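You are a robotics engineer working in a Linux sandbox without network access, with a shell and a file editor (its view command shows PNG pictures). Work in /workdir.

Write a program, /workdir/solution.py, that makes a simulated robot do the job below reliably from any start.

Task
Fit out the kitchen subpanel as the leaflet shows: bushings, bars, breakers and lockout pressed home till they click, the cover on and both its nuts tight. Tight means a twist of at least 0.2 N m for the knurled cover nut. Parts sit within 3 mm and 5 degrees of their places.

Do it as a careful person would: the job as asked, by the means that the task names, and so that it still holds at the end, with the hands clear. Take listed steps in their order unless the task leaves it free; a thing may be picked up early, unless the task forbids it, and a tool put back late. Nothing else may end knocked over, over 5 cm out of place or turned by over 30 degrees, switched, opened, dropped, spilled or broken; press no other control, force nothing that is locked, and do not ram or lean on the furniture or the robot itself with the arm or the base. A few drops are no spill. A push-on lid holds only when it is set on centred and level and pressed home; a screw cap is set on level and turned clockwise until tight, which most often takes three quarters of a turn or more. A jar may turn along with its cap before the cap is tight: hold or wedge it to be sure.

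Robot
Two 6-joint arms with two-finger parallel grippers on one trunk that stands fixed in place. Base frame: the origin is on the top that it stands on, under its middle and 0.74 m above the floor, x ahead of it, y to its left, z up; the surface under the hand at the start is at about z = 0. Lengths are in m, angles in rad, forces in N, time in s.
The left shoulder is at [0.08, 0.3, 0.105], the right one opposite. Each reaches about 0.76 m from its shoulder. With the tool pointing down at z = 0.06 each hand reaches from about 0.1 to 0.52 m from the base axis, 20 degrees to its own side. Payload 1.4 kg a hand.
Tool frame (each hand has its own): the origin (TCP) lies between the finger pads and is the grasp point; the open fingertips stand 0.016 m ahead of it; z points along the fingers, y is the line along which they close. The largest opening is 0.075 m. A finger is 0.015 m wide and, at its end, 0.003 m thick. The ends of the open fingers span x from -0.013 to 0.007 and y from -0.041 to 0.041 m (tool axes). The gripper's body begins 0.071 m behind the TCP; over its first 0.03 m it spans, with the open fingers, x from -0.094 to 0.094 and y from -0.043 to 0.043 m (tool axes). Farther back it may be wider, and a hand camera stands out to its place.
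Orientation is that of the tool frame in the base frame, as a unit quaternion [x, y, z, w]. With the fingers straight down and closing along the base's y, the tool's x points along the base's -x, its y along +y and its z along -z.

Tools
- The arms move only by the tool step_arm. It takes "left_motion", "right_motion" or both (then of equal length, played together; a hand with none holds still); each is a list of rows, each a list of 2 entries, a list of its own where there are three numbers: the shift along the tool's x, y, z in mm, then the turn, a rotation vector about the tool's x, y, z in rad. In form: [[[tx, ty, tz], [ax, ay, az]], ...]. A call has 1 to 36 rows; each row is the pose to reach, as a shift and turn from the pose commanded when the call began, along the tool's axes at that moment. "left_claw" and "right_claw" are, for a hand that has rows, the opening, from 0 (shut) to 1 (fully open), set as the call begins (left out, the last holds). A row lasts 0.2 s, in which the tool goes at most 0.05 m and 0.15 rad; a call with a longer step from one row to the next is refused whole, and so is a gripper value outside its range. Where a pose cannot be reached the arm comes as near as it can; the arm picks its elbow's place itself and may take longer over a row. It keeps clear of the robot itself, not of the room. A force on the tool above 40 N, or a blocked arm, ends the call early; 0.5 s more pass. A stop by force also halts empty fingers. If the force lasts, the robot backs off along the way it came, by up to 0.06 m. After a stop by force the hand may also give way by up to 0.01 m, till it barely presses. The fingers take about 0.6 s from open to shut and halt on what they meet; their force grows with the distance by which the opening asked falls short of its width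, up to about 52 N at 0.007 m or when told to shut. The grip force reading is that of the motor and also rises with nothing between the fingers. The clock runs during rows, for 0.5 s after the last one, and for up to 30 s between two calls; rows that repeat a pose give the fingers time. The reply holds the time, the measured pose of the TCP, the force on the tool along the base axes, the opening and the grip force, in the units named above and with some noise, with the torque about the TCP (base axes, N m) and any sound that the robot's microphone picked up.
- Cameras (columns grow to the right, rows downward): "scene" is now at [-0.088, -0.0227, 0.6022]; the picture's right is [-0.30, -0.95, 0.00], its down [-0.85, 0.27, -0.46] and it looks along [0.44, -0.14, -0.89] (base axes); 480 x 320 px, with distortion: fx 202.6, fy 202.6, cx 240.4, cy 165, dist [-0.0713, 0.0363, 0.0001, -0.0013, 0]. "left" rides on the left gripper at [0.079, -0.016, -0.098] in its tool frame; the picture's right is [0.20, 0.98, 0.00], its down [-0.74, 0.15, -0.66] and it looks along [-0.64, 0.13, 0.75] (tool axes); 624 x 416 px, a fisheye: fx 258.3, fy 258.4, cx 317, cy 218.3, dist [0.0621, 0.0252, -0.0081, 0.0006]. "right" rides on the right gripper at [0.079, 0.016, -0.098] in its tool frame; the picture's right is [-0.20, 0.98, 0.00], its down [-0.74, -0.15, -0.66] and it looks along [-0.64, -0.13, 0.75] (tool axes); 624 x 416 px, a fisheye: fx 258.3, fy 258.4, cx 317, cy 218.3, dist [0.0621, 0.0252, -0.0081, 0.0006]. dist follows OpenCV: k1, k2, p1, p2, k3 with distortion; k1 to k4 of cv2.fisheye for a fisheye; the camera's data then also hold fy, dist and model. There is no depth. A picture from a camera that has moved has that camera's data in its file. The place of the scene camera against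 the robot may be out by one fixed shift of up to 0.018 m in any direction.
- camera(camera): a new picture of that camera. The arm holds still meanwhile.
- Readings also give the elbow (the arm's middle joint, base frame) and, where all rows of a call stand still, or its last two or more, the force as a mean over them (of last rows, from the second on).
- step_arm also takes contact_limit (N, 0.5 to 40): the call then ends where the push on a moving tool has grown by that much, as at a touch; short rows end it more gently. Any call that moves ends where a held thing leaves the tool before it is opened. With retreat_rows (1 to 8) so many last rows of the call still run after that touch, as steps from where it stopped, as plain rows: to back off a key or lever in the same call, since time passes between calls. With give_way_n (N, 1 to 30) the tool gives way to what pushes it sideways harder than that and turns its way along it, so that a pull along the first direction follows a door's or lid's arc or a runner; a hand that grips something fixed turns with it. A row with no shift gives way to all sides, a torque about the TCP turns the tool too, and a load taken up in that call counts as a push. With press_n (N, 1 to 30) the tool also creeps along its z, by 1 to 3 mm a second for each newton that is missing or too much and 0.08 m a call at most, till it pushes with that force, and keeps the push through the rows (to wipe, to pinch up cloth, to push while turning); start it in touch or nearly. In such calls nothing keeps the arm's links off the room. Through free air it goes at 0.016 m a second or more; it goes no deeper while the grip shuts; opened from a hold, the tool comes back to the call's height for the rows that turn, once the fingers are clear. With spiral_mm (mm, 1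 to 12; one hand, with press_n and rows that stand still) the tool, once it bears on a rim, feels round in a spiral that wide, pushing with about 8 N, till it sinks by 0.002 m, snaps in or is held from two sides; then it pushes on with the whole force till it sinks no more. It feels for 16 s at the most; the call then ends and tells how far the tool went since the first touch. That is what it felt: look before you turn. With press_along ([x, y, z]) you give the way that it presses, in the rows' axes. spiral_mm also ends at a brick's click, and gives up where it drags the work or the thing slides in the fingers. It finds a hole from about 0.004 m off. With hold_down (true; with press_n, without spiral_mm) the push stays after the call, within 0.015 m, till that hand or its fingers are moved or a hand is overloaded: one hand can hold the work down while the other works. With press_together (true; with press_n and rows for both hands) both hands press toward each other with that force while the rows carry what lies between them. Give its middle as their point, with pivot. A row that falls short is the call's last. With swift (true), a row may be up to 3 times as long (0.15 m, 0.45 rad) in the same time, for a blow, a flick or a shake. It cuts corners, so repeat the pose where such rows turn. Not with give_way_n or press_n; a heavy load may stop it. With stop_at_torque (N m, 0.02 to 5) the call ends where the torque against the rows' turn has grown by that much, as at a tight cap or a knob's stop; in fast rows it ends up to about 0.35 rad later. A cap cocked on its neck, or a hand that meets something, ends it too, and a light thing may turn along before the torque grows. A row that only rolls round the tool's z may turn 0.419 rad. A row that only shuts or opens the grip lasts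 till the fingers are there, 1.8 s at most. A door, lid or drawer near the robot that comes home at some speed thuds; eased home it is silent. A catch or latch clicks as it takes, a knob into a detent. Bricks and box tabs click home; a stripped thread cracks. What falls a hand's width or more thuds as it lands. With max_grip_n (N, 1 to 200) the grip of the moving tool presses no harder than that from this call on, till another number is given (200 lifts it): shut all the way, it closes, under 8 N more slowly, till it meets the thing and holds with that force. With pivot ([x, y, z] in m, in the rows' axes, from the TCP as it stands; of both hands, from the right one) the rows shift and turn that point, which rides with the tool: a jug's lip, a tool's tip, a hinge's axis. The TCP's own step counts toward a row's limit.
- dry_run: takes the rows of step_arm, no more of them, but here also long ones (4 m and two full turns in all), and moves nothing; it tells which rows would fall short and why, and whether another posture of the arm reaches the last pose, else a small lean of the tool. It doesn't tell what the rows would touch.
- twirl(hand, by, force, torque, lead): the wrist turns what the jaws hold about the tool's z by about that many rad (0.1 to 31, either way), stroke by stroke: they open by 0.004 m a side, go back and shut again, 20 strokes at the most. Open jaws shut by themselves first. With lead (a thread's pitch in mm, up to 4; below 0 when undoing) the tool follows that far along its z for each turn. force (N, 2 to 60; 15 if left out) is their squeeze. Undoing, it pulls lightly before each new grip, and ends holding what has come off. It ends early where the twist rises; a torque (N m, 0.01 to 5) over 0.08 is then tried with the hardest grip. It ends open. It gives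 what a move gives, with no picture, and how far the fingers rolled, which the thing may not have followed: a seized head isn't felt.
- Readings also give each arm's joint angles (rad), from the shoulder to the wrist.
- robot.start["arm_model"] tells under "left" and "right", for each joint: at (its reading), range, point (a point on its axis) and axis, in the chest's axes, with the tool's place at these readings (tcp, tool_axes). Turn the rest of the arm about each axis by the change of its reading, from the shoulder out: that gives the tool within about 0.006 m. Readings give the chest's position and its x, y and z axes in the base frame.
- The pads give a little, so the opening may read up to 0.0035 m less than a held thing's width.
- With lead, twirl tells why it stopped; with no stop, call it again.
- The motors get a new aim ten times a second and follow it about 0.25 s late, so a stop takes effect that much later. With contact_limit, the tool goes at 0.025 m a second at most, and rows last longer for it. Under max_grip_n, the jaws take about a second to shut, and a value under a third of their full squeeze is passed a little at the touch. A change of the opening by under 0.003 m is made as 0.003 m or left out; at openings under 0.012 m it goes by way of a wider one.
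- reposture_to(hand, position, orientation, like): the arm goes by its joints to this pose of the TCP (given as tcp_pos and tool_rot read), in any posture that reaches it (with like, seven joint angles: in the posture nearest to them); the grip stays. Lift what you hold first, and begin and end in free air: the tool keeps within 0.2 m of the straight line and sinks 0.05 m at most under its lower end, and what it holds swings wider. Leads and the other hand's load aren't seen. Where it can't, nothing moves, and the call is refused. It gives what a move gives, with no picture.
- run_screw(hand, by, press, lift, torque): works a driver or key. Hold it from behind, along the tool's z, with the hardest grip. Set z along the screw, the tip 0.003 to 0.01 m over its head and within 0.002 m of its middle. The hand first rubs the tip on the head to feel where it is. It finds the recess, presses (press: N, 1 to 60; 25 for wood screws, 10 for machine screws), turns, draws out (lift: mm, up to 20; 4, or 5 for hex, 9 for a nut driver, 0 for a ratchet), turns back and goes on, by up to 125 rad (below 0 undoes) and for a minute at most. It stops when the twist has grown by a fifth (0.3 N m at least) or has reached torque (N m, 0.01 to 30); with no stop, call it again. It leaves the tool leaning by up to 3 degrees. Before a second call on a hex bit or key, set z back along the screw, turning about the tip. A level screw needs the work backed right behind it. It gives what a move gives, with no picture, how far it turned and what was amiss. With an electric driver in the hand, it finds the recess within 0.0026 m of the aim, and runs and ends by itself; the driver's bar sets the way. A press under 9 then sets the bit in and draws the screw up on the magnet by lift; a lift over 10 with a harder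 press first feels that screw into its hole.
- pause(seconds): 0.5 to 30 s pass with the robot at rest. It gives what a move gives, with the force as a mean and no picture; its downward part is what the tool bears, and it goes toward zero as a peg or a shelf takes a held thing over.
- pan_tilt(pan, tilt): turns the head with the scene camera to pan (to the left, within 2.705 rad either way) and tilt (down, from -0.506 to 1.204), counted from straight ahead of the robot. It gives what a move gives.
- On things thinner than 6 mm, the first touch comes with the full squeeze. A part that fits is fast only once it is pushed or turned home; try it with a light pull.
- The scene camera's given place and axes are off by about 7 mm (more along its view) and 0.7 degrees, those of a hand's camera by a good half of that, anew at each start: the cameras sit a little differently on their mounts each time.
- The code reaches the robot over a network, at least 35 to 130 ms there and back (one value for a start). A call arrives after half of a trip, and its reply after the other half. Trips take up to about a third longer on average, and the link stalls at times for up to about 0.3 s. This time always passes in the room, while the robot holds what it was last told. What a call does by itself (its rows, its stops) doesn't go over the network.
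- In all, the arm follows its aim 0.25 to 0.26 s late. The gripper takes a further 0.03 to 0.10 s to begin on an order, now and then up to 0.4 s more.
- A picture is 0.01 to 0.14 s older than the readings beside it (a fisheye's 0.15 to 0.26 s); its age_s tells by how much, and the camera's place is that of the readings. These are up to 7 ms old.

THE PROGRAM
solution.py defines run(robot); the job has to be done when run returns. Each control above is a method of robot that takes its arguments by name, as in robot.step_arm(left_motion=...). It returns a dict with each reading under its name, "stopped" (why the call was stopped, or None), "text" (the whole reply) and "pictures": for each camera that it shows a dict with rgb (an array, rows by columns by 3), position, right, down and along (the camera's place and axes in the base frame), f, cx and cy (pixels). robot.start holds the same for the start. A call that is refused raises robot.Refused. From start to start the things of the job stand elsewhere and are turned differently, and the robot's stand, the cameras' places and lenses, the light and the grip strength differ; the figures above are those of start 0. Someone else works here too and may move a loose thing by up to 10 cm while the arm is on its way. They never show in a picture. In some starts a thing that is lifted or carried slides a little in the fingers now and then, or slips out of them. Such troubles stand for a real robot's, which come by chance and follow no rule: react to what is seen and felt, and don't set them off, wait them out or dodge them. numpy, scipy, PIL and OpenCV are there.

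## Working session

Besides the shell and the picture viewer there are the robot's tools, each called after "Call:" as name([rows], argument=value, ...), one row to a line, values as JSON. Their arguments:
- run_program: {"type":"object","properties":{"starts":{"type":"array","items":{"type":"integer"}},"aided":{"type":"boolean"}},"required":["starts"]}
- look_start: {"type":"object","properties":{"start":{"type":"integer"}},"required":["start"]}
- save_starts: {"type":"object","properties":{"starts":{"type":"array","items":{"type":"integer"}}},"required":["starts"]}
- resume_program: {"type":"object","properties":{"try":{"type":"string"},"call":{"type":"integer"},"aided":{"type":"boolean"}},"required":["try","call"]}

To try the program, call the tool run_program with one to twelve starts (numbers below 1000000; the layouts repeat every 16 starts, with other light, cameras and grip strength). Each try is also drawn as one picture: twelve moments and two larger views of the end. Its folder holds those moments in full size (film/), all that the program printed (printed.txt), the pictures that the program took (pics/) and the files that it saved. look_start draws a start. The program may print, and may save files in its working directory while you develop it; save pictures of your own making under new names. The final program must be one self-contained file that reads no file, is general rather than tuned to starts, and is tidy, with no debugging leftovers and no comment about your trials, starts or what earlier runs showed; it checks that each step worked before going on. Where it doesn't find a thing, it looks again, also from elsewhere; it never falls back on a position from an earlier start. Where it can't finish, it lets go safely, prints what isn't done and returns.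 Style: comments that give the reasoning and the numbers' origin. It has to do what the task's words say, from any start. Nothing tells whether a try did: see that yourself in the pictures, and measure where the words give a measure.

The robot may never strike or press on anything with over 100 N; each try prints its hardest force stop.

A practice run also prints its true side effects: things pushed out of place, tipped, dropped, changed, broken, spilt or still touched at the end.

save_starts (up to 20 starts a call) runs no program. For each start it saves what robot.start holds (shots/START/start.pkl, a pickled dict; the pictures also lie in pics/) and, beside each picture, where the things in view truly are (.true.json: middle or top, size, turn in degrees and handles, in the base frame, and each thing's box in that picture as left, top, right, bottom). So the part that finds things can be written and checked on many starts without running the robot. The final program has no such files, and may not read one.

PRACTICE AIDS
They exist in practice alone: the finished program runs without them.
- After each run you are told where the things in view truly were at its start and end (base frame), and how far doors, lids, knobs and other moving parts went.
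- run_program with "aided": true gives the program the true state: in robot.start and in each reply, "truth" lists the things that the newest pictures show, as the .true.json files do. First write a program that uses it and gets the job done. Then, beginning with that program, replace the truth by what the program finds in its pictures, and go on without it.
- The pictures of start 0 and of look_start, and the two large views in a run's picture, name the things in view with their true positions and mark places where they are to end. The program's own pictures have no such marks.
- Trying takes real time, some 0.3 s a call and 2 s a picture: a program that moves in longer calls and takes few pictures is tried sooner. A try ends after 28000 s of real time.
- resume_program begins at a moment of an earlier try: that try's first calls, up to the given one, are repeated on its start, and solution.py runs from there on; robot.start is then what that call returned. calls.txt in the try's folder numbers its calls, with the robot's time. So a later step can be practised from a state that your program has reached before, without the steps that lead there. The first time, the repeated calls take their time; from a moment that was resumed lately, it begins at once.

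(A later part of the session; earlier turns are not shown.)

Call:
run_program(starts=[300,301,302,303,304,305,306,307,308,309,310,311])

```text
start 300: the program ran to its end; ended at 1405 s after 775 calls; force stops 0; side effects: none; picture: runs/054_start300/film.png
truly, at the start (base frame, m): subpanel cover middle [0.273, 0.156, 0.015], turned -92.0 degrees; cable bushing middle [0.212, -0.356, 0.011], turned -84.0 degrees; cable bushing middle [0.167, -0.427, 0.011], turned -66.0 degrees; cable bushing middle [0.121, -0.5, 0.011], turned -59.0 degrees; cable bushing middle [0.297, -0.642, 0.011], turned -66.0 degrees; white neutral bar middle [0.428, 0.112, 0.011], turned -74.0 degrees; green ground bar middle [0.448, 0.22, 0.011], turned -57.0 degrees; wide main breaker middle [0.434, -0.409, 0.034], turned -96.0 degrees; yellow topped breaker middle [0.325, -0.534, 0.034], turned -101.0 degrees; blue topped breaker middle [0.335, -0.421, 0.034], turned -74.0 degrees; white topped breaker middle [0.513, -0.577, 0.034], turned -76.0 degrees; yellow topped breaker middle [0.444, -0.49, 0.034], turned -98.0 degrees; yellow topped breaker middle [0.356, -0.59, 0.034], turned -92.0 degrees; blue topped breaker middle [0.336, -0.484, 0.034], turned -87.0 degrees; knurled cover nut middle [0.432, 0.025, 0.007], turned -81.0 degrees; knurled cover nut middle [0.677, 0.02, 0.007], turned -124.0 degrees
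truly, at the end (base frame, m): subpanel cover middle [0.33, -0.201, 0.077], turned -90.0 degrees; wide main breaker middle [0.375, -0.116, 0.054], turned -90.0 degrees; yellow topped breaker middle [0.375, -0.158, 0.054], turned -90.0 degrees; blue topped breaker middle [0.375, -0.298, 0.054], turned -90.0 degrees; white topped breaker middle [0.375, -0.214, 0.054], turned -90.0 degrees; yellow topped breaker middle [0.375, -0.27, 0.054], turned -90.0 degrees; yellow topped breaker middle [0.375, -0.242, 0.054], turned -90.0 degrees; blue topped breaker middle [0.375, -0.186, 0.054], turned -90.0 degrees; knurled cover nut middle [0.3, -0.081, 0.072], turned 170.0 degrees; knurled cover nut middle [0.3, -0.319, 0.072], turned 33.0 degrees; handle lockout middle [0.365, -0.116, 0.086], turned -90.0 degrees
All parts are in, the cover is on, both nuts are tight and the lockout is on.

start 301: the program ran to its end; ended at 2117 s after 977 calls; force stops 0; side effects: none; picture: runs/054_start301/film.png
truly, at the start (base frame, m): subpanel cover middle [0.268, 0.164, 0.015], turned -99.0 degrees; cable bushing middle [0.196, -0.365, 0.011], turned -93.0 degrees; cable bushing middle [0.198, -0.465, 0.011], turned -55.0 degrees; cable bushing middle [0.178, -0.518, 0.011], turned -90.0 degrees; cable bushing middle [0.196, -0.596, 0.011], turned -124.0 degrees; white neutral bar middle [0.549, 0.016, 0.011], turned -68.0 degrees; green ground bar middle [0.52, 0.129, 0.011], turned -95.0 degrees; wide main breaker middle [0.435, -0.398, 0.034], turned -72.0 degrees; yellow topped breaker middle [0.332, -0.543, 0.034], turned -77.0 degrees; blue topped breaker middle [0.31, -0.38, 0.034], turned -86.0 degrees; white topped breaker middle [0.549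, -0.561, 0.034], turned -89.0 degrees; yellow topped breaker middle [0.422, -0.482, 0.034], turned -106.0 degrees; yellow topped breaker middle [0.413, -0.613, 0.034], turned -83.0 degrees; blue topped breaker middle [0.318, -0.474, 0.034], turned -100.0 degrees; knurled cover nut middle [0.428, 0.12, 0.007], turned -56.0 degrees; knurled cover nut middle [0.62, 0.009, 0.007], turned -82.0 degrees
truly, at the end (base frame, m): subpanel cover middle [0.33, -0.201, 0.077], turned -90.0 degrees; wide main breaker middle [0.375, -0.116, 0.054], turned -90.0 degrees; yellow topped breaker middle [0.375, -0.242, 0.054], turned -90.0 degrees; blue topped breaker middle [0.375, -0.186, 0.054], turned -90.0 degrees; white topped breaker middle [0.375, -0.214, 0.054], turned -89.0 degrees; yellow topped breaker middle [0.375, -0.158, 0.054], turned -90.0 degrees; yellow topped breaker middle [0.375, -0.27, 0.054], turned -89.0 degrees; blue topped breaker middle [0.375, -0.298, 0.054], turned -89.0 degrees; knurled cover nut middle [0.3, -0.081, 0.072], turned -74.0 degrees; knurled cover nut middle [0.3, -0.319, 0.072], turned -91.0 degrees; handle lockout middle [0.365, -0.116, 0.086], turned 90.0 degrees
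All parts are in, the cover is on, both nuts are tight and the lockout is on.

start 302: the program ran to its end; ended at 1480 s after 824 calls; force stops 0; side effects: none; picture: runs/054_start302/film.png
truly, at the start (base frame, m): subpanel cover middle [0.331, 0.175, 0.015], turned -102.0 degrees; cable bushing middle [0.151, -0.306, 0.011], turned -120.0 degrees; cable bushing middle [0.292, -0.385, 0.011], turned -117.0 degrees; cable bushing middle [0.19, -0.494, 0.011], turned -109.0 degrees; cable bushing middle [0.243, -0.551, 0.011], turned -110.0 degrees; white neutral bar middle [0.486, 0.052, 0.011], turned -91.0 degrees; green ground bar middle [0.539, 0.159, 0.011], turned -125.0 degrees; wide main breaker middle [0.47, -0.326, 0.034], turned -88.0 degrees; yellow topped breaker middle [0.317, -0.531, 0.034], turned -84.0 degrees; blue topped breaker middle [0.378, -0.411, 0.034], turned -104.0 degrees; white topped breaker middle [0.447, -0.598, 0.034], turned -103.0 degrees; yellow topped breaker middle [0.439, -0.496, 0.034], turned -76.0 degrees; yellow topped breaker middle [0.35, -0.606, 0.034], turned -117.0 degrees; blue topped breaker middle [0.341, -0.465, 0.034], turned -96.0 degrees; knurled cover nut middle [0.619, 0.015, 0.007], turned -67.0 degrees; knurled cover nut middle [0.531, 0.04, 0.007], turned -117.0 degrees
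truly, at the end (base frame, m): subpanel cover middle [0.331, -0.2, 0.077], turned -90.0 degrees; wide main breaker middle [0.375, -0.116, 0.054], turned -90.0 degrees; yellow topped breaker middle [0.375, -0.27, 0.054], turned -90.0 degrees; blue topped breaker middle [0.375, -0.186, 0.054], turned -90.0 degrees; white topped breaker middle [0.375, -0.214, 0.054], turned -90.0 degrees; yellow topped breaker middle [0.375, -0.242, 0.054], turned -90.0 degrees; yellow topped breaker middle [0.375, -0.158, 0.054], turned -90.0 degrees; blue topped breaker middle [0.375, -0.298, 0.054], turned -90.0 degrees; knurled cover nut middle [0.3, -0.319, 0.072], turned 102.0 degrees; knurled cover nut middle [0.3, -0.081, 0.072], turned -91.0 degrees; handle lockout middle [0.365, -0.116, 0.086], turned 90.0 degrees
All parts are in, the cover is on, both nuts are tight and the lockout is on.

start 303: the program ran to its end; ended at 1457 s after 743 calls; force stops 0; side effects: none; picture: runs/054_start303/film.png
truly, at the start (base frame, m): subpanel cover middle [0.318, 0.161, 0.015], turned -78.0 degrees; cable bushing middle [0.143, -0.36, 0.011], turned -103.0 degrees; cable bushing middle [0.153, -0.461, 0.011], turned -69.0 degrees; cable bushing middle [0.233, -0.448, 0.011], turned -88.0 degrees; cable bushing middle [0.223, -0.611, 0.011], turned -104.0 degrees; white neutral bar middle [0.525, 0.014, 0.011], turned -116.0 degrees; green ground bar middle [0.475, 0.071, 0.011], turned -92.0 degrees; wide main breaker middle [0.428, -0.409, 0.034], turned -70.0 degrees; yellow topped breaker middle [0.334, -0.532, 0.034], turned -82.0 degrees; blue topped breaker middle [0.311, -0.395, 0.034], turned -99.0 degrees; white topped breaker middle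 [0.502, -0.579, 0.034], turned -94.0 degrees; yellow topped breaker middle [0.452, -0.532, 0.034], turned -89.0 degrees; yellow topped breaker middle [0.338, -0.636, 0.034], turned -72.0 degrees; blue topped breaker middle [0.323, -0.478, 0.034], turned -91.0 degrees; knurled cover nut middle [0.443, -0.093, 0.007], turned -86.0 degrees; knurled cover nut middle [0.602, 0.071, 0.007], turned -116.0 degrees
truly, at the end (base frame, m): subpanel cover middle [0.329, -0.2, 0.077], turned -90.0 degrees; wide main breaker middle [0.375, -0.116, 0.054], turned -90.0 degrees; yellow topped breaker middle [0.375, -0.158, 0.054], turned -90.0 degrees; blue topped breaker middle [0.375, -0.186, 0.054], turned -90.0 degrees; white topped breaker middle [0.375, -0.214, 0.054], turned -90.0 degrees; yellow topped breaker middle [0.375, -0.27, 0.054], turned -90.0 degrees; yellow topped breaker middle [0.375, -0.242, 0.054], turned -90.0 degrees; blue topped breaker middle [0.375, -0.298, 0.054], turned -90.0 degrees; knurled cover nut middle [0.3, -0.081, 0.072], turned -73.0 degrees; handle lockout middle [0.184, -0.521, 0.01], turned 27.0 degrees
Stopped, as no nut is within reach.  Not fitted: nut, lockout.

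start 304: the program ran to its end; ended at 1270 s after 654 calls; force stops 0; side effects: none; picture: runs/054_start304/film.png
truly, at the start (base frame, m): subpanel cover middle [0.284, 0.178, 0.015], turned -111.0 degrees; cable bushing middle [0.182, -0.287, 0.011], turned -65.0 degrees; cable bushing middle [0.152, -0.374, 0.011], turned -94.0 degrees; cable bushing middle [0.175, -0.453, 0.011], turned -76.0 degrees; cable bushing middle [0.244, -0.588, 0.011], turned -120.0 degrees; white neutral bar middle [0.464, 0.069, 0.011], turned -77.0 degrees; green ground bar middle [0.568, 0.144, 0.011], turned -119.0 degrees; wide main breaker middle [0.425, -0.367, 0.034], turned -106.0 degrees; yellow topped breaker middle [0.326, -0.487, 0.034], turned -91.0 degrees; blue topped breaker middle [0.315, -0.335, 0.034], turned -105.0 degrees; white topped breaker middle [0.501, -0.511, 0.034], turned -99.0 degrees; yellow topped breaker middle [0.453, -0.45, 0.034], turned -99.0 degrees; yellow topped breaker middle [0.432, -0.569, 0.034], turned -78.0 degrees; blue topped breaker middle [0.314, -0.416, 0.034], turned -86.0 degrees; knurled cover nut middle [0.58, 0.051, 0.007], turned -98.0 degrees; knurled cover nut middle [0.652, 0.069, 0.007], turned -125.0 degrees
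truly, at the end (base frame, m): subpanel cover middle [0.33, -0.151, 0.077], turned -90.0 degrees; wide main breaker middle [0.375, -0.066, 0.054], turned -90.0 degrees; yellow topped breaker middle [0.375, -0.192, 0.054], turned -90.0 degrees; blue topped breaker middle [0.375, -0.136, 0.054], turned -90.0 degrees; white topped breaker middle [0.375, -0.164, 0.054], turned -90.0 degrees; yellow topped breaker middle [0.375, -0.108, 0.054], turned -90.0 degrees; yellow topped breaker middle [0.375, -0.22, 0.054], turned -90.0 degrees; blue topped breaker middle [0.375, -0.248, 0.054], turned -90.0 degrees; knurled cover nut middle [0.3, -0.031, 0.072], turned -176.0 degrees; knurled cover nut middle [0.75, 0.058, 0.007], turned -122.0 degrees; handle lockout middle [0.182, -0.569, 0.01], turned -35.0 degrees
Stopped, as no nut is within reach.  Not fitted: nut, lockout.

start 305: the program ran to its end; ended at 1551 s after 813 calls; force stops 0; side effects: none; picture: runs/054_start305/film.png
truly, at the start (base frame, m): subpanel cover middle [0.309, 0.168, 0.015], turned -99.0 degrees; cable bushing middle [0.132, -0.349, 0.011], turned -78.0 degrees; cable bushing middle [0.258, -0.471, 0.011], turned -60.0 degrees; cable bushing middle [0.174, -0.457, 0.011], turned -54.0 degrees; cable bushing middle [0.147, -0.527, 0.011], turned -93.0 degrees; white neutral bar middle [0.551, 0.0, 0.011], turned -91.0 degrees; green ground bar middle [0.516, 0.121, 0.011], turned -68.0 degrees; wide main breaker middle [0.429, -0.396, 0.034], turned -102.0 degrees; yellow topped breaker middle [0.31, -0.532, 0.034], turned -92.0 degrees; blue topped breaker middle [0.32, -0.402, 0.034], turned -79.0 degrees; white topped breaker middle [0.428, -0.597,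 0.034], turned -86.0 degrees; yellow topped breaker middle [0.437, -0.485, 0.034], turned -92.0 degrees; yellow topped breaker middle [0.331, -0.624, 0.034], turned -77.0 degrees; blue topped breaker middle [0.344, -0.474, 0.034], turned -97.0 degrees; knurled cover nut middle [0.591, 0.021, 0.007], turned -58.0 degrees; knurled cover nut middle [0.58, 0.113, 0.007], turned -110.0 degrees
truly, at the end (base frame, m): subpanel cover middle [0.329, -0.2, 0.077], turned -90.0 degrees; wide main breaker middle [0.375, -0.116, 0.054], turned -90.0 degrees; yellow topped breaker middle [0.375, -0.242, 0.054], turned -90.0 degrees; blue topped breaker middle [0.375, -0.298, 0.054], turned -90.0 degrees; white topped breaker middle [0.375, -0.214, 0.054], turned -90.0 degrees; yellow topped breaker middle [0.375, -0.158, 0.054], turned -90.0 degrees; yellow topped breaker middle [0.375, -0.27, 0.054], turned -90.0 degrees; blue topped breaker middle [0.375, -0.186, 0.054], turned -90.0 degrees; knurled cover nut middle [0.3, -0.319, 0.072], turned -62.0 degrees; knurled cover nut middle [0.3, -0.081, 0.072], turned 111.0 degrees; handle lockout middle [0.365, -0.116, 0.086], turned 90.0 degrees
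All parts are in, the cover is on, both nuts are tight and the lockout is on.

start 306: the program ran to its end; ended at 1336 s after 708 calls; force stops 0; side effects: none; picture: runs/054_start306/film.png
truly, at the start (base frame, m): subpanel cover middle [0.315, 0.158, 0.015], turned -81.0 degrees; cable bushing middle [0.197, -0.277, 0.011], turned -120.0 degrees; cable bushing middle [0.182, -0.394, 0.011], turned -117.0 degrees; cable bushing middle [0.221, -0.474, 0.011], turned -79.0 degrees; cable bushing middle [0.15, -0.52, 0.011], turned -103.0 degrees; white neutral bar middle [0.498, 0.04, 0.011], turned -95.0 degrees; green ground bar middle [0.554, 0.035, 0.011], turned -121.0 degrees; wide main breaker middle [0.425, -0.422, 0.034], turned -105.0 degrees; yellow topped breaker middle [0.343, -0.551, 0.034], turned -90.0 degrees; blue topped breaker middle [0.32, -0.422, 0.034], turned -100.0 degrees; white topped breaker middle [0.46, -0.59, 0.034], turned -117.0 degrees; yellow topped breaker middle [0.487, -0.496, 0.034], turned -104.0 degrees; yellow topped breaker middle [0.358, -0.624, 0.034], turned -91.0 degrees; blue topped breaker middle [0.343, -0.492, 0.034], turned -100.0 degrees; knurled cover nut middle [0.474, -0.07, 0.007], turned -80.0 degrees; knurled cover nut middle [0.582, 0.106, 0.007], turned -76.0 degrees
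truly, at the end (base frame, m): subpanel cover middle [0.331, -0.201, 0.077], turned -90.0 degrees; wide main breaker middle [0.375, -0.116, 0.054], turned -90.0 degrees; yellow topped breaker middle [0.375, -0.158, 0.054], turned -90.0 degrees; blue topped breaker middle [0.375, -0.186, 0.054], turned -90.0 degrees; white topped breaker middle [0.375, -0.214, 0.054], turned -90.0 degrees; yellow topped breaker middle [0.375, -0.27, 0.054], turned -90.0 degrees; yellow topped breaker middle [0.375, -0.242, 0.054], turned -90.0 degrees; blue topped breaker middle [0.375, -0.298, 0.054], turned -90.0 degrees; knurled cover nut middle [0.3, -0.081, 0.072], turned 9.0 degrees; knurled cover nut middle [0.3, -0.319, 0.072], turned -121.0 degrees; handle lockout middle [0.365, -0.116, 0.086], turned 90.0 degrees
All parts are in, the cover is on, both nuts are tight and the lockout is on.

start 307: the program ran to its end; ended at 1419 s after 772 calls; force stops 0; side effects: none; picture: runs/054_start307/film.png
truly, at the start (base frame, m): subpanel cover middle [0.279, 0.16, 0.015], turned -79.0 degrees; cable bushing middle [0.199, -0.358, 0.011], turned -83.0 degrees; cable bushing middle [0.172, -0.46, 0.011], turned -80.0 degrees; cable bushing middle [0.241, -0.462, 0.011], turned -70.0 degrees; cable bushing middle [0.17, -0.535, 0.011], turned -72.0 degrees; white neutral bar middle [0.456, -0.031, 0.011], turned -124.0 degrees; green ground bar middle [0.46, 0.202, 0.011], turned -90.0 degrees; wide main breaker middle [0.471, -0.376, 0.034], turned -97.0 degrees; yellow topped breaker middle [0.323, -0.524, 0.034], turned -87.0 degrees; blue topped breaker middle [0.351, -0.394, 0.034], turned -115.0 degrees; white topped breaker middle [0.418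, -0.603, 0.034], turned -129.0 degrees; yellow topped breaker middle [0.476, -0.479, 0.034], turned -66.0 degrees; yellow topped breaker middle [0.322, -0.596, 0.034], turned -89.0 degrees; blue topped breaker middle [0.338, -0.449, 0.034], turned -91.0 degrees; knurled cover nut middle [0.554, 0.054, 0.007], turned -120.0 degrees; knurled cover nut middle [0.649, 0.005, 0.007], turned -60.0 degrees
truly, at the end (base frame, m): subpanel cover middle [0.33, -0.2, 0.077], turned -90.0 degrees; wide main breaker middle [0.375, -0.116, 0.054], turned -90.0 degrees; yellow topped breaker middle [0.375, -0.158, 0.054], turned -90.0 degrees; blue topped breaker middle [0.375, -0.186, 0.054], turned -89.0 degrees; white topped breaker middle [0.375, -0.214, 0.054], turned -90.0 degrees; yellow topped breaker middle [0.375, -0.27, 0.054], turned -90.0 degrees; yellow topped breaker middle [0.375, -0.242, 0.054], turned -90.0 degrees; blue topped breaker middle [0.375, -0.298, 0.054], turned -90.0 degrees; knurled cover nut middle [0.3, -0.081, 0.072], turned -75.0 degrees; knurled cover nut middle [0.3, -0.319, 0.072], turned -76.0 degrees; handle lockout middle [0.365, -0.116, 0.086], turned -90.0 degrees
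All parts are in, the cover is on, both nuts are tight and the lockout is on.

start 308: the program ran to its end; ended at 1508 s after 817 calls; force stops 0; side effects: none; picture: runs/054_start308/film.png
truly, at the start (base frame, m): subpanel cover middle [0.322, 0.167, 0.015], turned -79.0 degrees; cable bushing middle [0.264, -0.354, 0.011], turned -123.0 degrees; cable bushing middle [0.198, -0.455, 0.011], turned -104.0 degrees; cable bushing middle [0.138, -0.484, 0.011], turned -109.0 degrees; cable bushing middle [0.115, -0.579, 0.011], turned -109.0 degrees; white neutral bar middle [0.568, -0.056, 0.011], turned -92.0 degrees; green ground bar middle [0.55, 0.124, 0.011], turned -116.0 degrees; wide main breaker middle [0.429, -0.431, 0.034], turned -101.0 degrees; yellow topped breaker middle [0.323, -0.54, 0.034], turned -94.0 degrees; blue topped breaker middle [0.32, -0.414, 0.034], turned -83.0 degrees; white topped breaker middle [0.427, -0.581, 0.034], turned -110.0 degrees; yellow topped breaker middle [0.426, -0.517, 0.034], turned -101.0 degrees; yellow topped breaker middle [0.327, -0.596, 0.034], turned -86.0 degrees; blue topped breaker middle [0.314, -0.484, 0.034], turned -69.0 degrees; knurled cover nut middle [0.6, 0.038, 0.007], turned -62.0 degrees; knurled cover nut middle [0.675, 0.028, 0.007], turned -54.0 degrees
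truly, at the end (base frame, m): subpanel cover middle [0.33, -0.2, 0.077], turned -90.0 degrees; wide main breaker middle [0.375, -0.116, 0.054], turned -91.0 degrees; yellow topped breaker middle [0.375, -0.242, 0.054], turned -90.0 degrees; blue topped breaker middle [0.375, -0.298, 0.054], turned -90.0 degrees; white topped breaker middle [0.375, -0.214, 0.054], turned -90.0 degrees; yellow topped breaker middle [0.375, -0.158, 0.054], turned -90.0 degrees; yellow topped breaker middle [0.375, -0.27, 0.054], turned -90.0 degrees; blue topped breaker middle [0.375, -0.186, 0.054], turned -90.0 degrees; knurled cover nut middle [0.3, -0.081, 0.072], turned -13.0 degrees; knurled cover nut middle [0.3, -0.319, 0.072], turned -109.0 degrees; handle lockout middle [0.365, -0.116, 0.086], turned -89.0 degrees
All parts are in, the cover is on, both nuts are tight and the lockout is on.

start 309: the program ran to its end; ended at 1449 s after 793 calls; force stops 0; side effects: none; picture: runs/054_start309/film.png
truly, at the start (base frame, m): subpanel cover middle [0.28, 0.171, 0.015], turned -75.0 degrees; cable bushing middle [0.219, -0.399, 0.011], turned -111.0 degrees; cable bushing middle [0.23, -0.47, 0.011], turned -58.0 degrees; cable bushing middle [0.153, -0.475, 0.011], turned -101.0 degrees; cable bushing middle [0.251, -0.619, 0.011], turned -96.0 degrees; white neutral bar middle [0.537, 0.033, 0.011], turned -79.0 degrees; green ground bar middle [0.553, 0.131, 0.011], turned -83.0 degrees; wide main breaker middle [0.421, -0.405, 0.034], turned -101.0 degrees; yellow topped breaker middle [0.311, -0.535, 0.034], turned -98.0 degrees; blue topped breaker middle [0.314, -0.417, 0.034], turned -92.0 degrees; white topped breaker middle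 [0.473, -0.602, 0.034], turned -65.0 degrees; yellow topped breaker middle [0.431, -0.519, 0.034], turned -80.0 degrees; yellow topped breaker middle [0.374, -0.63, 0.034], turned -108.0 degrees; blue topped breaker middle [0.335, -0.485, 0.034], turned -95.0 degrees; knurled cover nut middle [0.448, 0.11, 0.007], turned -95.0 degrees; knurled cover nut middle [0.664, 0.026, 0.007], turned -89.0 degrees
truly, at the end (base frame, m): subpanel cover middle [0.331, -0.2, 0.077], turned -90.0 degrees; wide main breaker middle [0.375, -0.116, 0.054], turned -90.0 degrees; yellow topped breaker middle [0.375, -0.158, 0.054], turned -90.0 degrees; blue topped breaker middle [0.375, -0.186, 0.054], turned -90.0 degrees; white topped breaker middle [0.375, -0.214, 0.054], turned -90.0 degrees; yellow topped breaker middle [0.375, -0.242, 0.054], turned -90.0 degrees; yellow topped breaker middle [0.375, -0.27, 0.054], turned -90.0 degrees; blue topped breaker middle [0.375, -0.298, 0.054], turned -90.0 degrees; knurled cover nut middle [0.3, -0.081, 0.072], turned -115.0 degrees; knurled cover nut middle [0.3, -0.319, 0.072], turned 88.0 degrees; handle lockout middle [0.365, -0.116, 0.086], turned 90.0 degrees
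All parts are in, the cover is on, both nuts are tight and the lockout is on.

start 310: the program ran to its end; ended at 1463 s after 763 calls; force stops 0; side effects: none; picture: runs/054_start310/film.png
truly, at the start (base frame, m): subpanel cover middle [0.214, -0.046, 0.015], turned -114.0 degrees; cable bushing middle [0.225, -0.486, 0.011], turned -91.0 degrees; cable bushing middle [0.181, -0.55, 0.011], turned -91.0 degrees; cable bushing middle [0.144, -0.624, 0.011], turned -125.0 degrees; cable bushing middle [0.222, -0.72, 0.011], turned -72.0 degrees; white neutral bar middle [0.537, -0.105, 0.011], turned -87.0 degrees; green ground bar middle [0.424, 0.114, 0.011], turned -73.0 degrees; wide main breaker middle [0.425, -0.501, 0.034], turned -102.0 degrees; yellow topped breaker middle [0.327, -0.629, 0.034], turned -87.0 degrees; blue topped breaker middle [0.321, -0.517, 0.034], turned -89.0 degrees; white topped breaker middle [0.423, -0.717, 0.034], turned -101.0 degrees; yellow topped breaker middle [0.424, -0.614, 0.034], turned -97.0 degrees; yellow topped breaker middle [0.316, -0.683, 0.034], turned -91.0 degrees; blue topped breaker middle [0.332, -0.567, 0.034], turned -88.0 degrees; knurled cover nut middle [0.456, -0.164, 0.007], turned -78.0 degrees; knurled cover nut middle [0.596, -0.024, 0.007], turned -129.0 degrees
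truly, at the end (base frame, m): subpanel cover middle [0.33, -0.301, 0.077], turned -90.0 degrees; wide main breaker middle [0.375, -0.216, 0.054], turned -90.0 degrees; yellow topped breaker middle [0.375, -0.258, 0.054], turned -90.0 degrees; blue topped breaker middle [0.375, -0.286, 0.054], turned -90.0 degrees; white topped breaker middle [0.375, -0.314, 0.054], turned -90.0 degrees; yellow topped breaker middle [0.375, -0.37, 0.054], turned -90.0 degrees; yellow topped breaker middle [0.375, -0.342, 0.054], turned -90.0 degrees; blue topped breaker middle [0.375, -0.398, 0.054], turned -90.0 degrees; knurled cover nut middle [0.3, -0.181, 0.072], turned -49.0 degrees; knurled cover nut middle [0.3, -0.419, 0.072], turned 16.0 degrees; handle lockout middle [0.365, -0.216, 0.086], turned 89.0 degrees
All parts are in, the cover is on, both nuts are tight and the lockout is on.

start 311: the program ran to its end; ended at 1337 s after 745 calls; force stops 0; side effects: none; picture: runs/054_start311/film.png
truly, at the start (base frame, m): subpanel cover middle [0.287, 0.161, 0.015], turned -79.0 degrees; cable bushing middle [0.187, -0.324, 0.011], turned -74.0 degrees; cable bushing middle [0.144, -0.463, 0.011], turned -127.0 degrees; cable bushing middle [0.209, -0.536, 0.011], turned -109.0 degrees; cable bushing middle [0.146, -0.598, 0.011], turned -80.0 degrees; white neutral bar middle [0.459, 0.027, 0.011], turned -112.0 degrees; green ground bar middle [0.537, 0.121, 0.011], turned -69.0 degrees; wide main breaker middle [0.453, -0.392, 0.034], turned -79.0 degrees; yellow topped breaker middle [0.336, -0.531, 0.034], turned -101.0 degrees; blue topped breaker middle [0.328, -0.377, 0.034], turned -58.0 degrees; white topped breaker middle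 [0.455, -0.598, 0.034], turned -87.0 degrees; yellow topped breaker middle [0.47, -0.458, 0.034], turned -87.0 degrees; yellow topped breaker middle [0.433, -0.53, 0.034], turned -83.0 degrees; blue topped breaker middle [0.376, -0.47, 0.034], turned -95.0 degrees; knurled cover nut middle [0.595, -0.028, 0.007], turned -122.0 degrees; knurled cover nut middle [0.572, 0.05, 0.007], turned -102.0 degrees
truly, at the end (base frame, m): subpanel cover middle [0.33, -0.2, 0.077], turned -89.0 degrees; wide main breaker middle [0.375, -0.116, 0.054], turned -90.0 degrees; yellow topped breaker middle [0.375, -0.158, 0.054], turned -90.0 degrees; blue topped breaker middle [0.375, -0.298, 0.054], turned -89.0 degrees; white topped breaker middle [0.375, -0.214, 0.054], turned -90.0 degrees; yellow topped breaker middle [0.375, -0.27, 0.054], turned -90.0 degrees; yellow topped breaker middle [0.375, -0.242, 0.054], turned -90.0 degrees; blue topped breaker middle [0.375, -0.186, 0.054], turned -90.0 degrees; knurled cover nut middle [0.3, -0.319, 0.072], turned 35.0 degrees; knurled cover nut middle [0.3, -0.081, 0.072], turned -72.0 degrees; handle lockout middle [0.365, -0.116, 0.086], turned 90.0 degrees
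All parts are in, the cover is on, both nuts are tight and the lockout is on.
```

```bash
cd /workdir && cat runs/054_start303/printed.txt runs/054_start304/printed.txt; ls runs/054_start303; cat runs/054_start301/printed.txt; wc -l src/*.py
```

```text
Stopped, as no nut is within reach.  Not fitted: nut, lockout.
Stopped, as no nut is within reach.  Not fitted: nut, lockout.
calls.txt
film
film.png
pics
printed.txt
solution.py
All parts are in, the cover is on, both nuts are tight and the lockout is on.
   164 src/a_geom.py
   200 src/b_shapes.py
   224 src/c_vision.py
   330 src/c_vision2.py
   216 src/d_body.py
   214 src/e_arm.py
   123 src/f_route.py
   129 src/g_grasp.py
    86 src/g_tipped.py
   105 src/h_world.py
   139 src/i_job.py
   700 src/j_job.py
  2630 total
```

View /workdir/runs/054_start303/film.png

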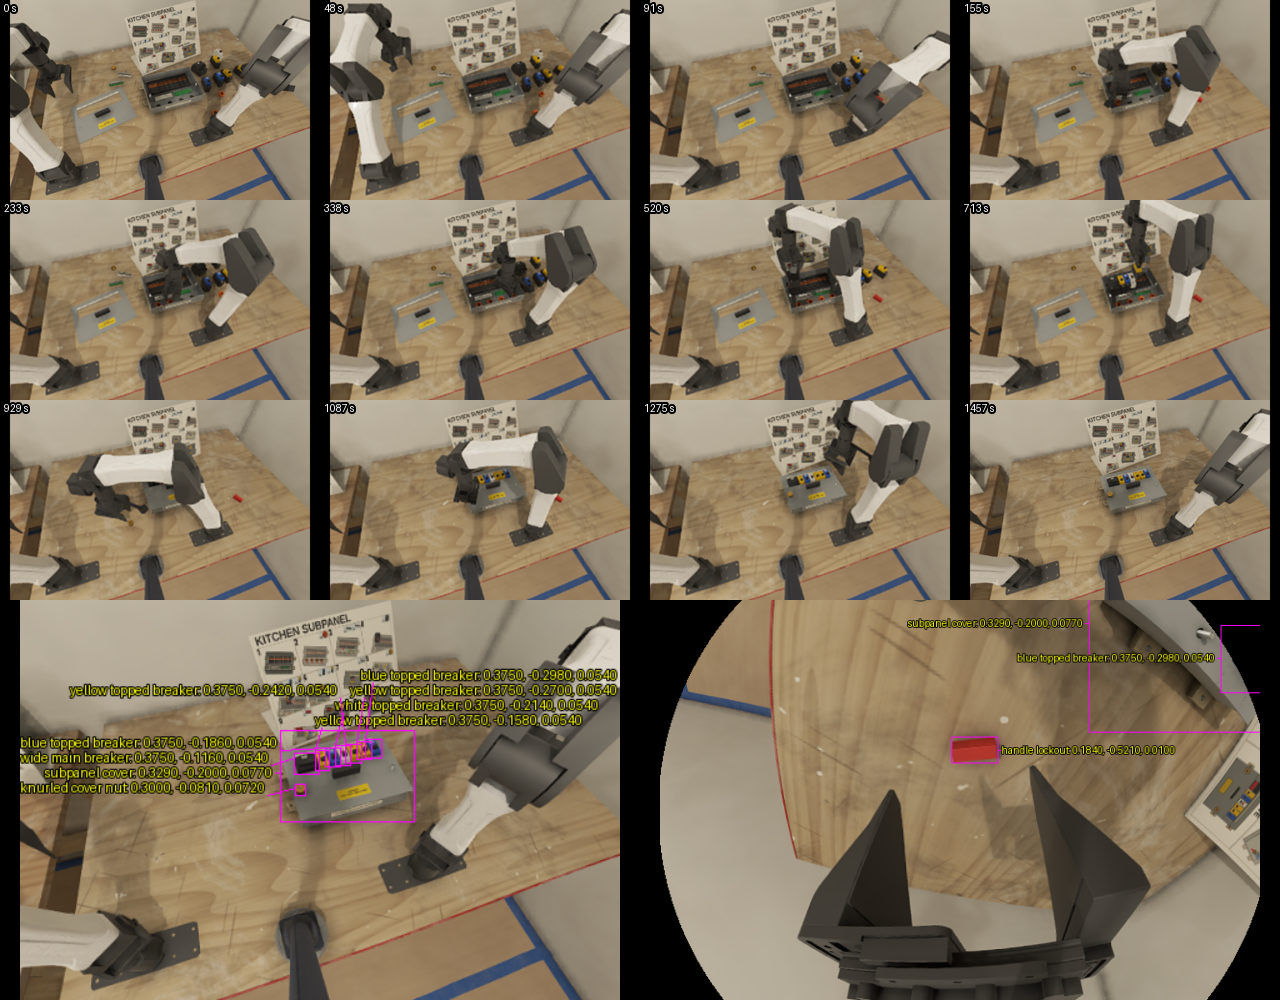

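View /workdir/runs/054_start304/film.png

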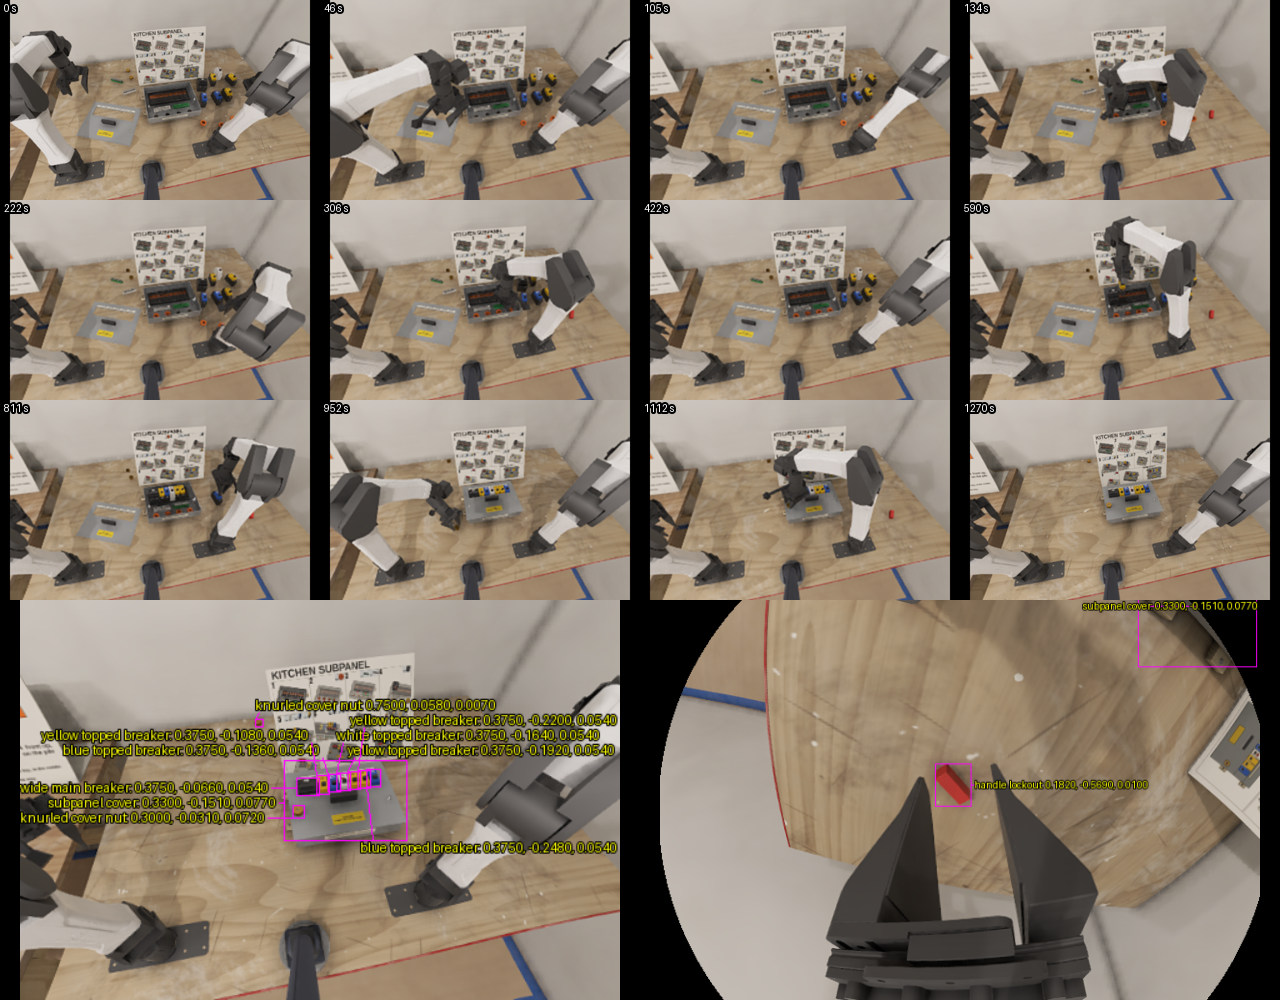

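```bash
cd /workdir && awk '{print substr($0,1,200)}' runs/054_start303/calls.txt | tail -n 150 | cut -c1-170 | head -120; ls runs/054_start303/pics | tail -n 60 | tr '\n' ' '
```

```text
594 1012.4 s step_arm
595 1014.6 s step_arm
596 1021.5 s step_arm
597 1022.9 s step_arm
598 1026.1 s step_arm
599 1026.9 s step_arm
600 1027.8 s step_arm
601 1030.0 s step_arm
602 1036.8 s step_arm
603 1038.2 s step_arm
604 1041.5 s step_arm
605 1042.3 s step_arm
606 1043.1 s step_arm
607 1045.3 s step_arm
608 1052.1 s step_arm
609 1053.6 s step_arm
610 1056.8 s step_arm
611 1057.6 s step_arm
612 1059.8 s step_arm
613 1066.7 s step_arm
614 1068.1 s step_arm
615 1071.4 s step_arm
616 1072.4 s step_arm
617 1073.2 s step_arm
618 1075.5 s step_arm
619 1082.3 s step_arm
620 1083.7 s step_arm
621 1086.9 s step_arm
622 1087.7 s step_arm
623 1088.6 s step_arm
624 1090.8 s step_arm
625 1097.6 s step_arm
626 1099.0 s step_arm
627 1102.2 s step_arm
628 1103.0 s step_arm
629 1105.1 s step_arm
630 1106.7 s step_arm
631 1107.9 s step_arm
632 1109.7 s step_arm
633 1111.3 s step_arm
634 1111.4 s camera
635 1118.2 s step_arm
636 1118.3 s camera
637 1121.1 s step_arm
638 1121.2 s camera
639 1125.1 s step_arm
640 1125.2 s camera
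641 1130.5 s step_arm
642 1130.6 s camera
643 1132.8 s step_arm
644 1132.9 s camera
645 1135.7 s step_arm
646 1135.8 s camera
647 1140.2 s step_arm
648 1140.3 s camera
649 1144.3 s step_arm
650 1144.4 s camera
651 1150.5 s step_arm
652 1153.5 s step_arm
653 1153.7 s camera
654 1156.4 s step_arm
655 1156.5 s camera
656 1160.0 s step_arm
657 1160.1 s camera
658 1163.7 s step_arm
659 1163.8 s camera
660 1165.5 s step_arm
661 1167.3 s step_arm
662 1167.4 s camera
663 1173.0 s step_arm
664 1173.1 s camera
665 1175.3 s step_arm
666 1175.4 s camera
667 1178.7 s step_arm
668 1178.8 s camera
669 1182.9 s step_arm
670 1183.0 s camera
671 1185.8 s step_arm
672 1185.9 s camera
673 1188.3 s step_arm
674 1188.5 s camera
675 1191.7 s step_arm
676 1194.0 s step_arm
677 1194.0 s camera
678 1196.3 s step_arm
679 1196.5 s camera
680 1199.3 s step_arm
681 1199.4 s camera
682 1203.2 s step_arm
683 1203.4 s camera
684 1207.5 s step_arm
685 1207.6 s camera
686 1213.4 s step_arm
687 1213.5 s camera
688 1215.5 s step_arm
689 1217.2 s step_arm
690 1217.3 s camera
691 1223.1 s step_arm
692 1223.2 s camera
693 1226.4 s step_arm
694 1226.5 s camera
695 1230.5 s step_arm
696 1230.6 s camera
697 1236.2 s step_arm
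698 1236.3 s camera
699 1238.5 s step_arm
700 1238.6 s camera
701 1241.4 s step_arm
702 1241.6 s camera
703 1246.0 s step_arm
704 1246.1 s camera
705 1251.8 s step_arm
706 1251.9 s camera
707 1261.4 s step_arm
708 1263.1 s step_arm
709 1263.2 s camera
710 1274.6 s step_arm
711 1274.7 s camera
712 1284.4 s step_arm
713 1284.5 s camera
730_right.json 730_right.png 732_right.json 732_right.png 734_right.json 734_right.png 736_right.json 736_right.png 739_right.json 739_right.png 741_right.json 741_right.png 744_right.json 744_right.png 746_right.json 746_right.png 748_right.json 748_right.png 750_right.json 750_right.png 752_right.json 752_right.png 754_right.json 754_right.png 756_right.json 756_right.png 758_right.json 758_right.png 760_right.json 760_right.png 763_right.json 763_right.png 766_right.json 766_right.png 768_right.json 768_right.png 770_right.json 770_right.png 773_right.json 773_right.png 775_right.json 775_right.png 779_right.json 779_right.png 781_right.json 781_right.png 784_right.json 784_right.png 786_right.json 786_right.png 788_right.json 788_right.png 790_right.json 790_right.png 793_right.json 793_right.png 796_right.json 796_right.png 799_right.json 799_right.png 
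```

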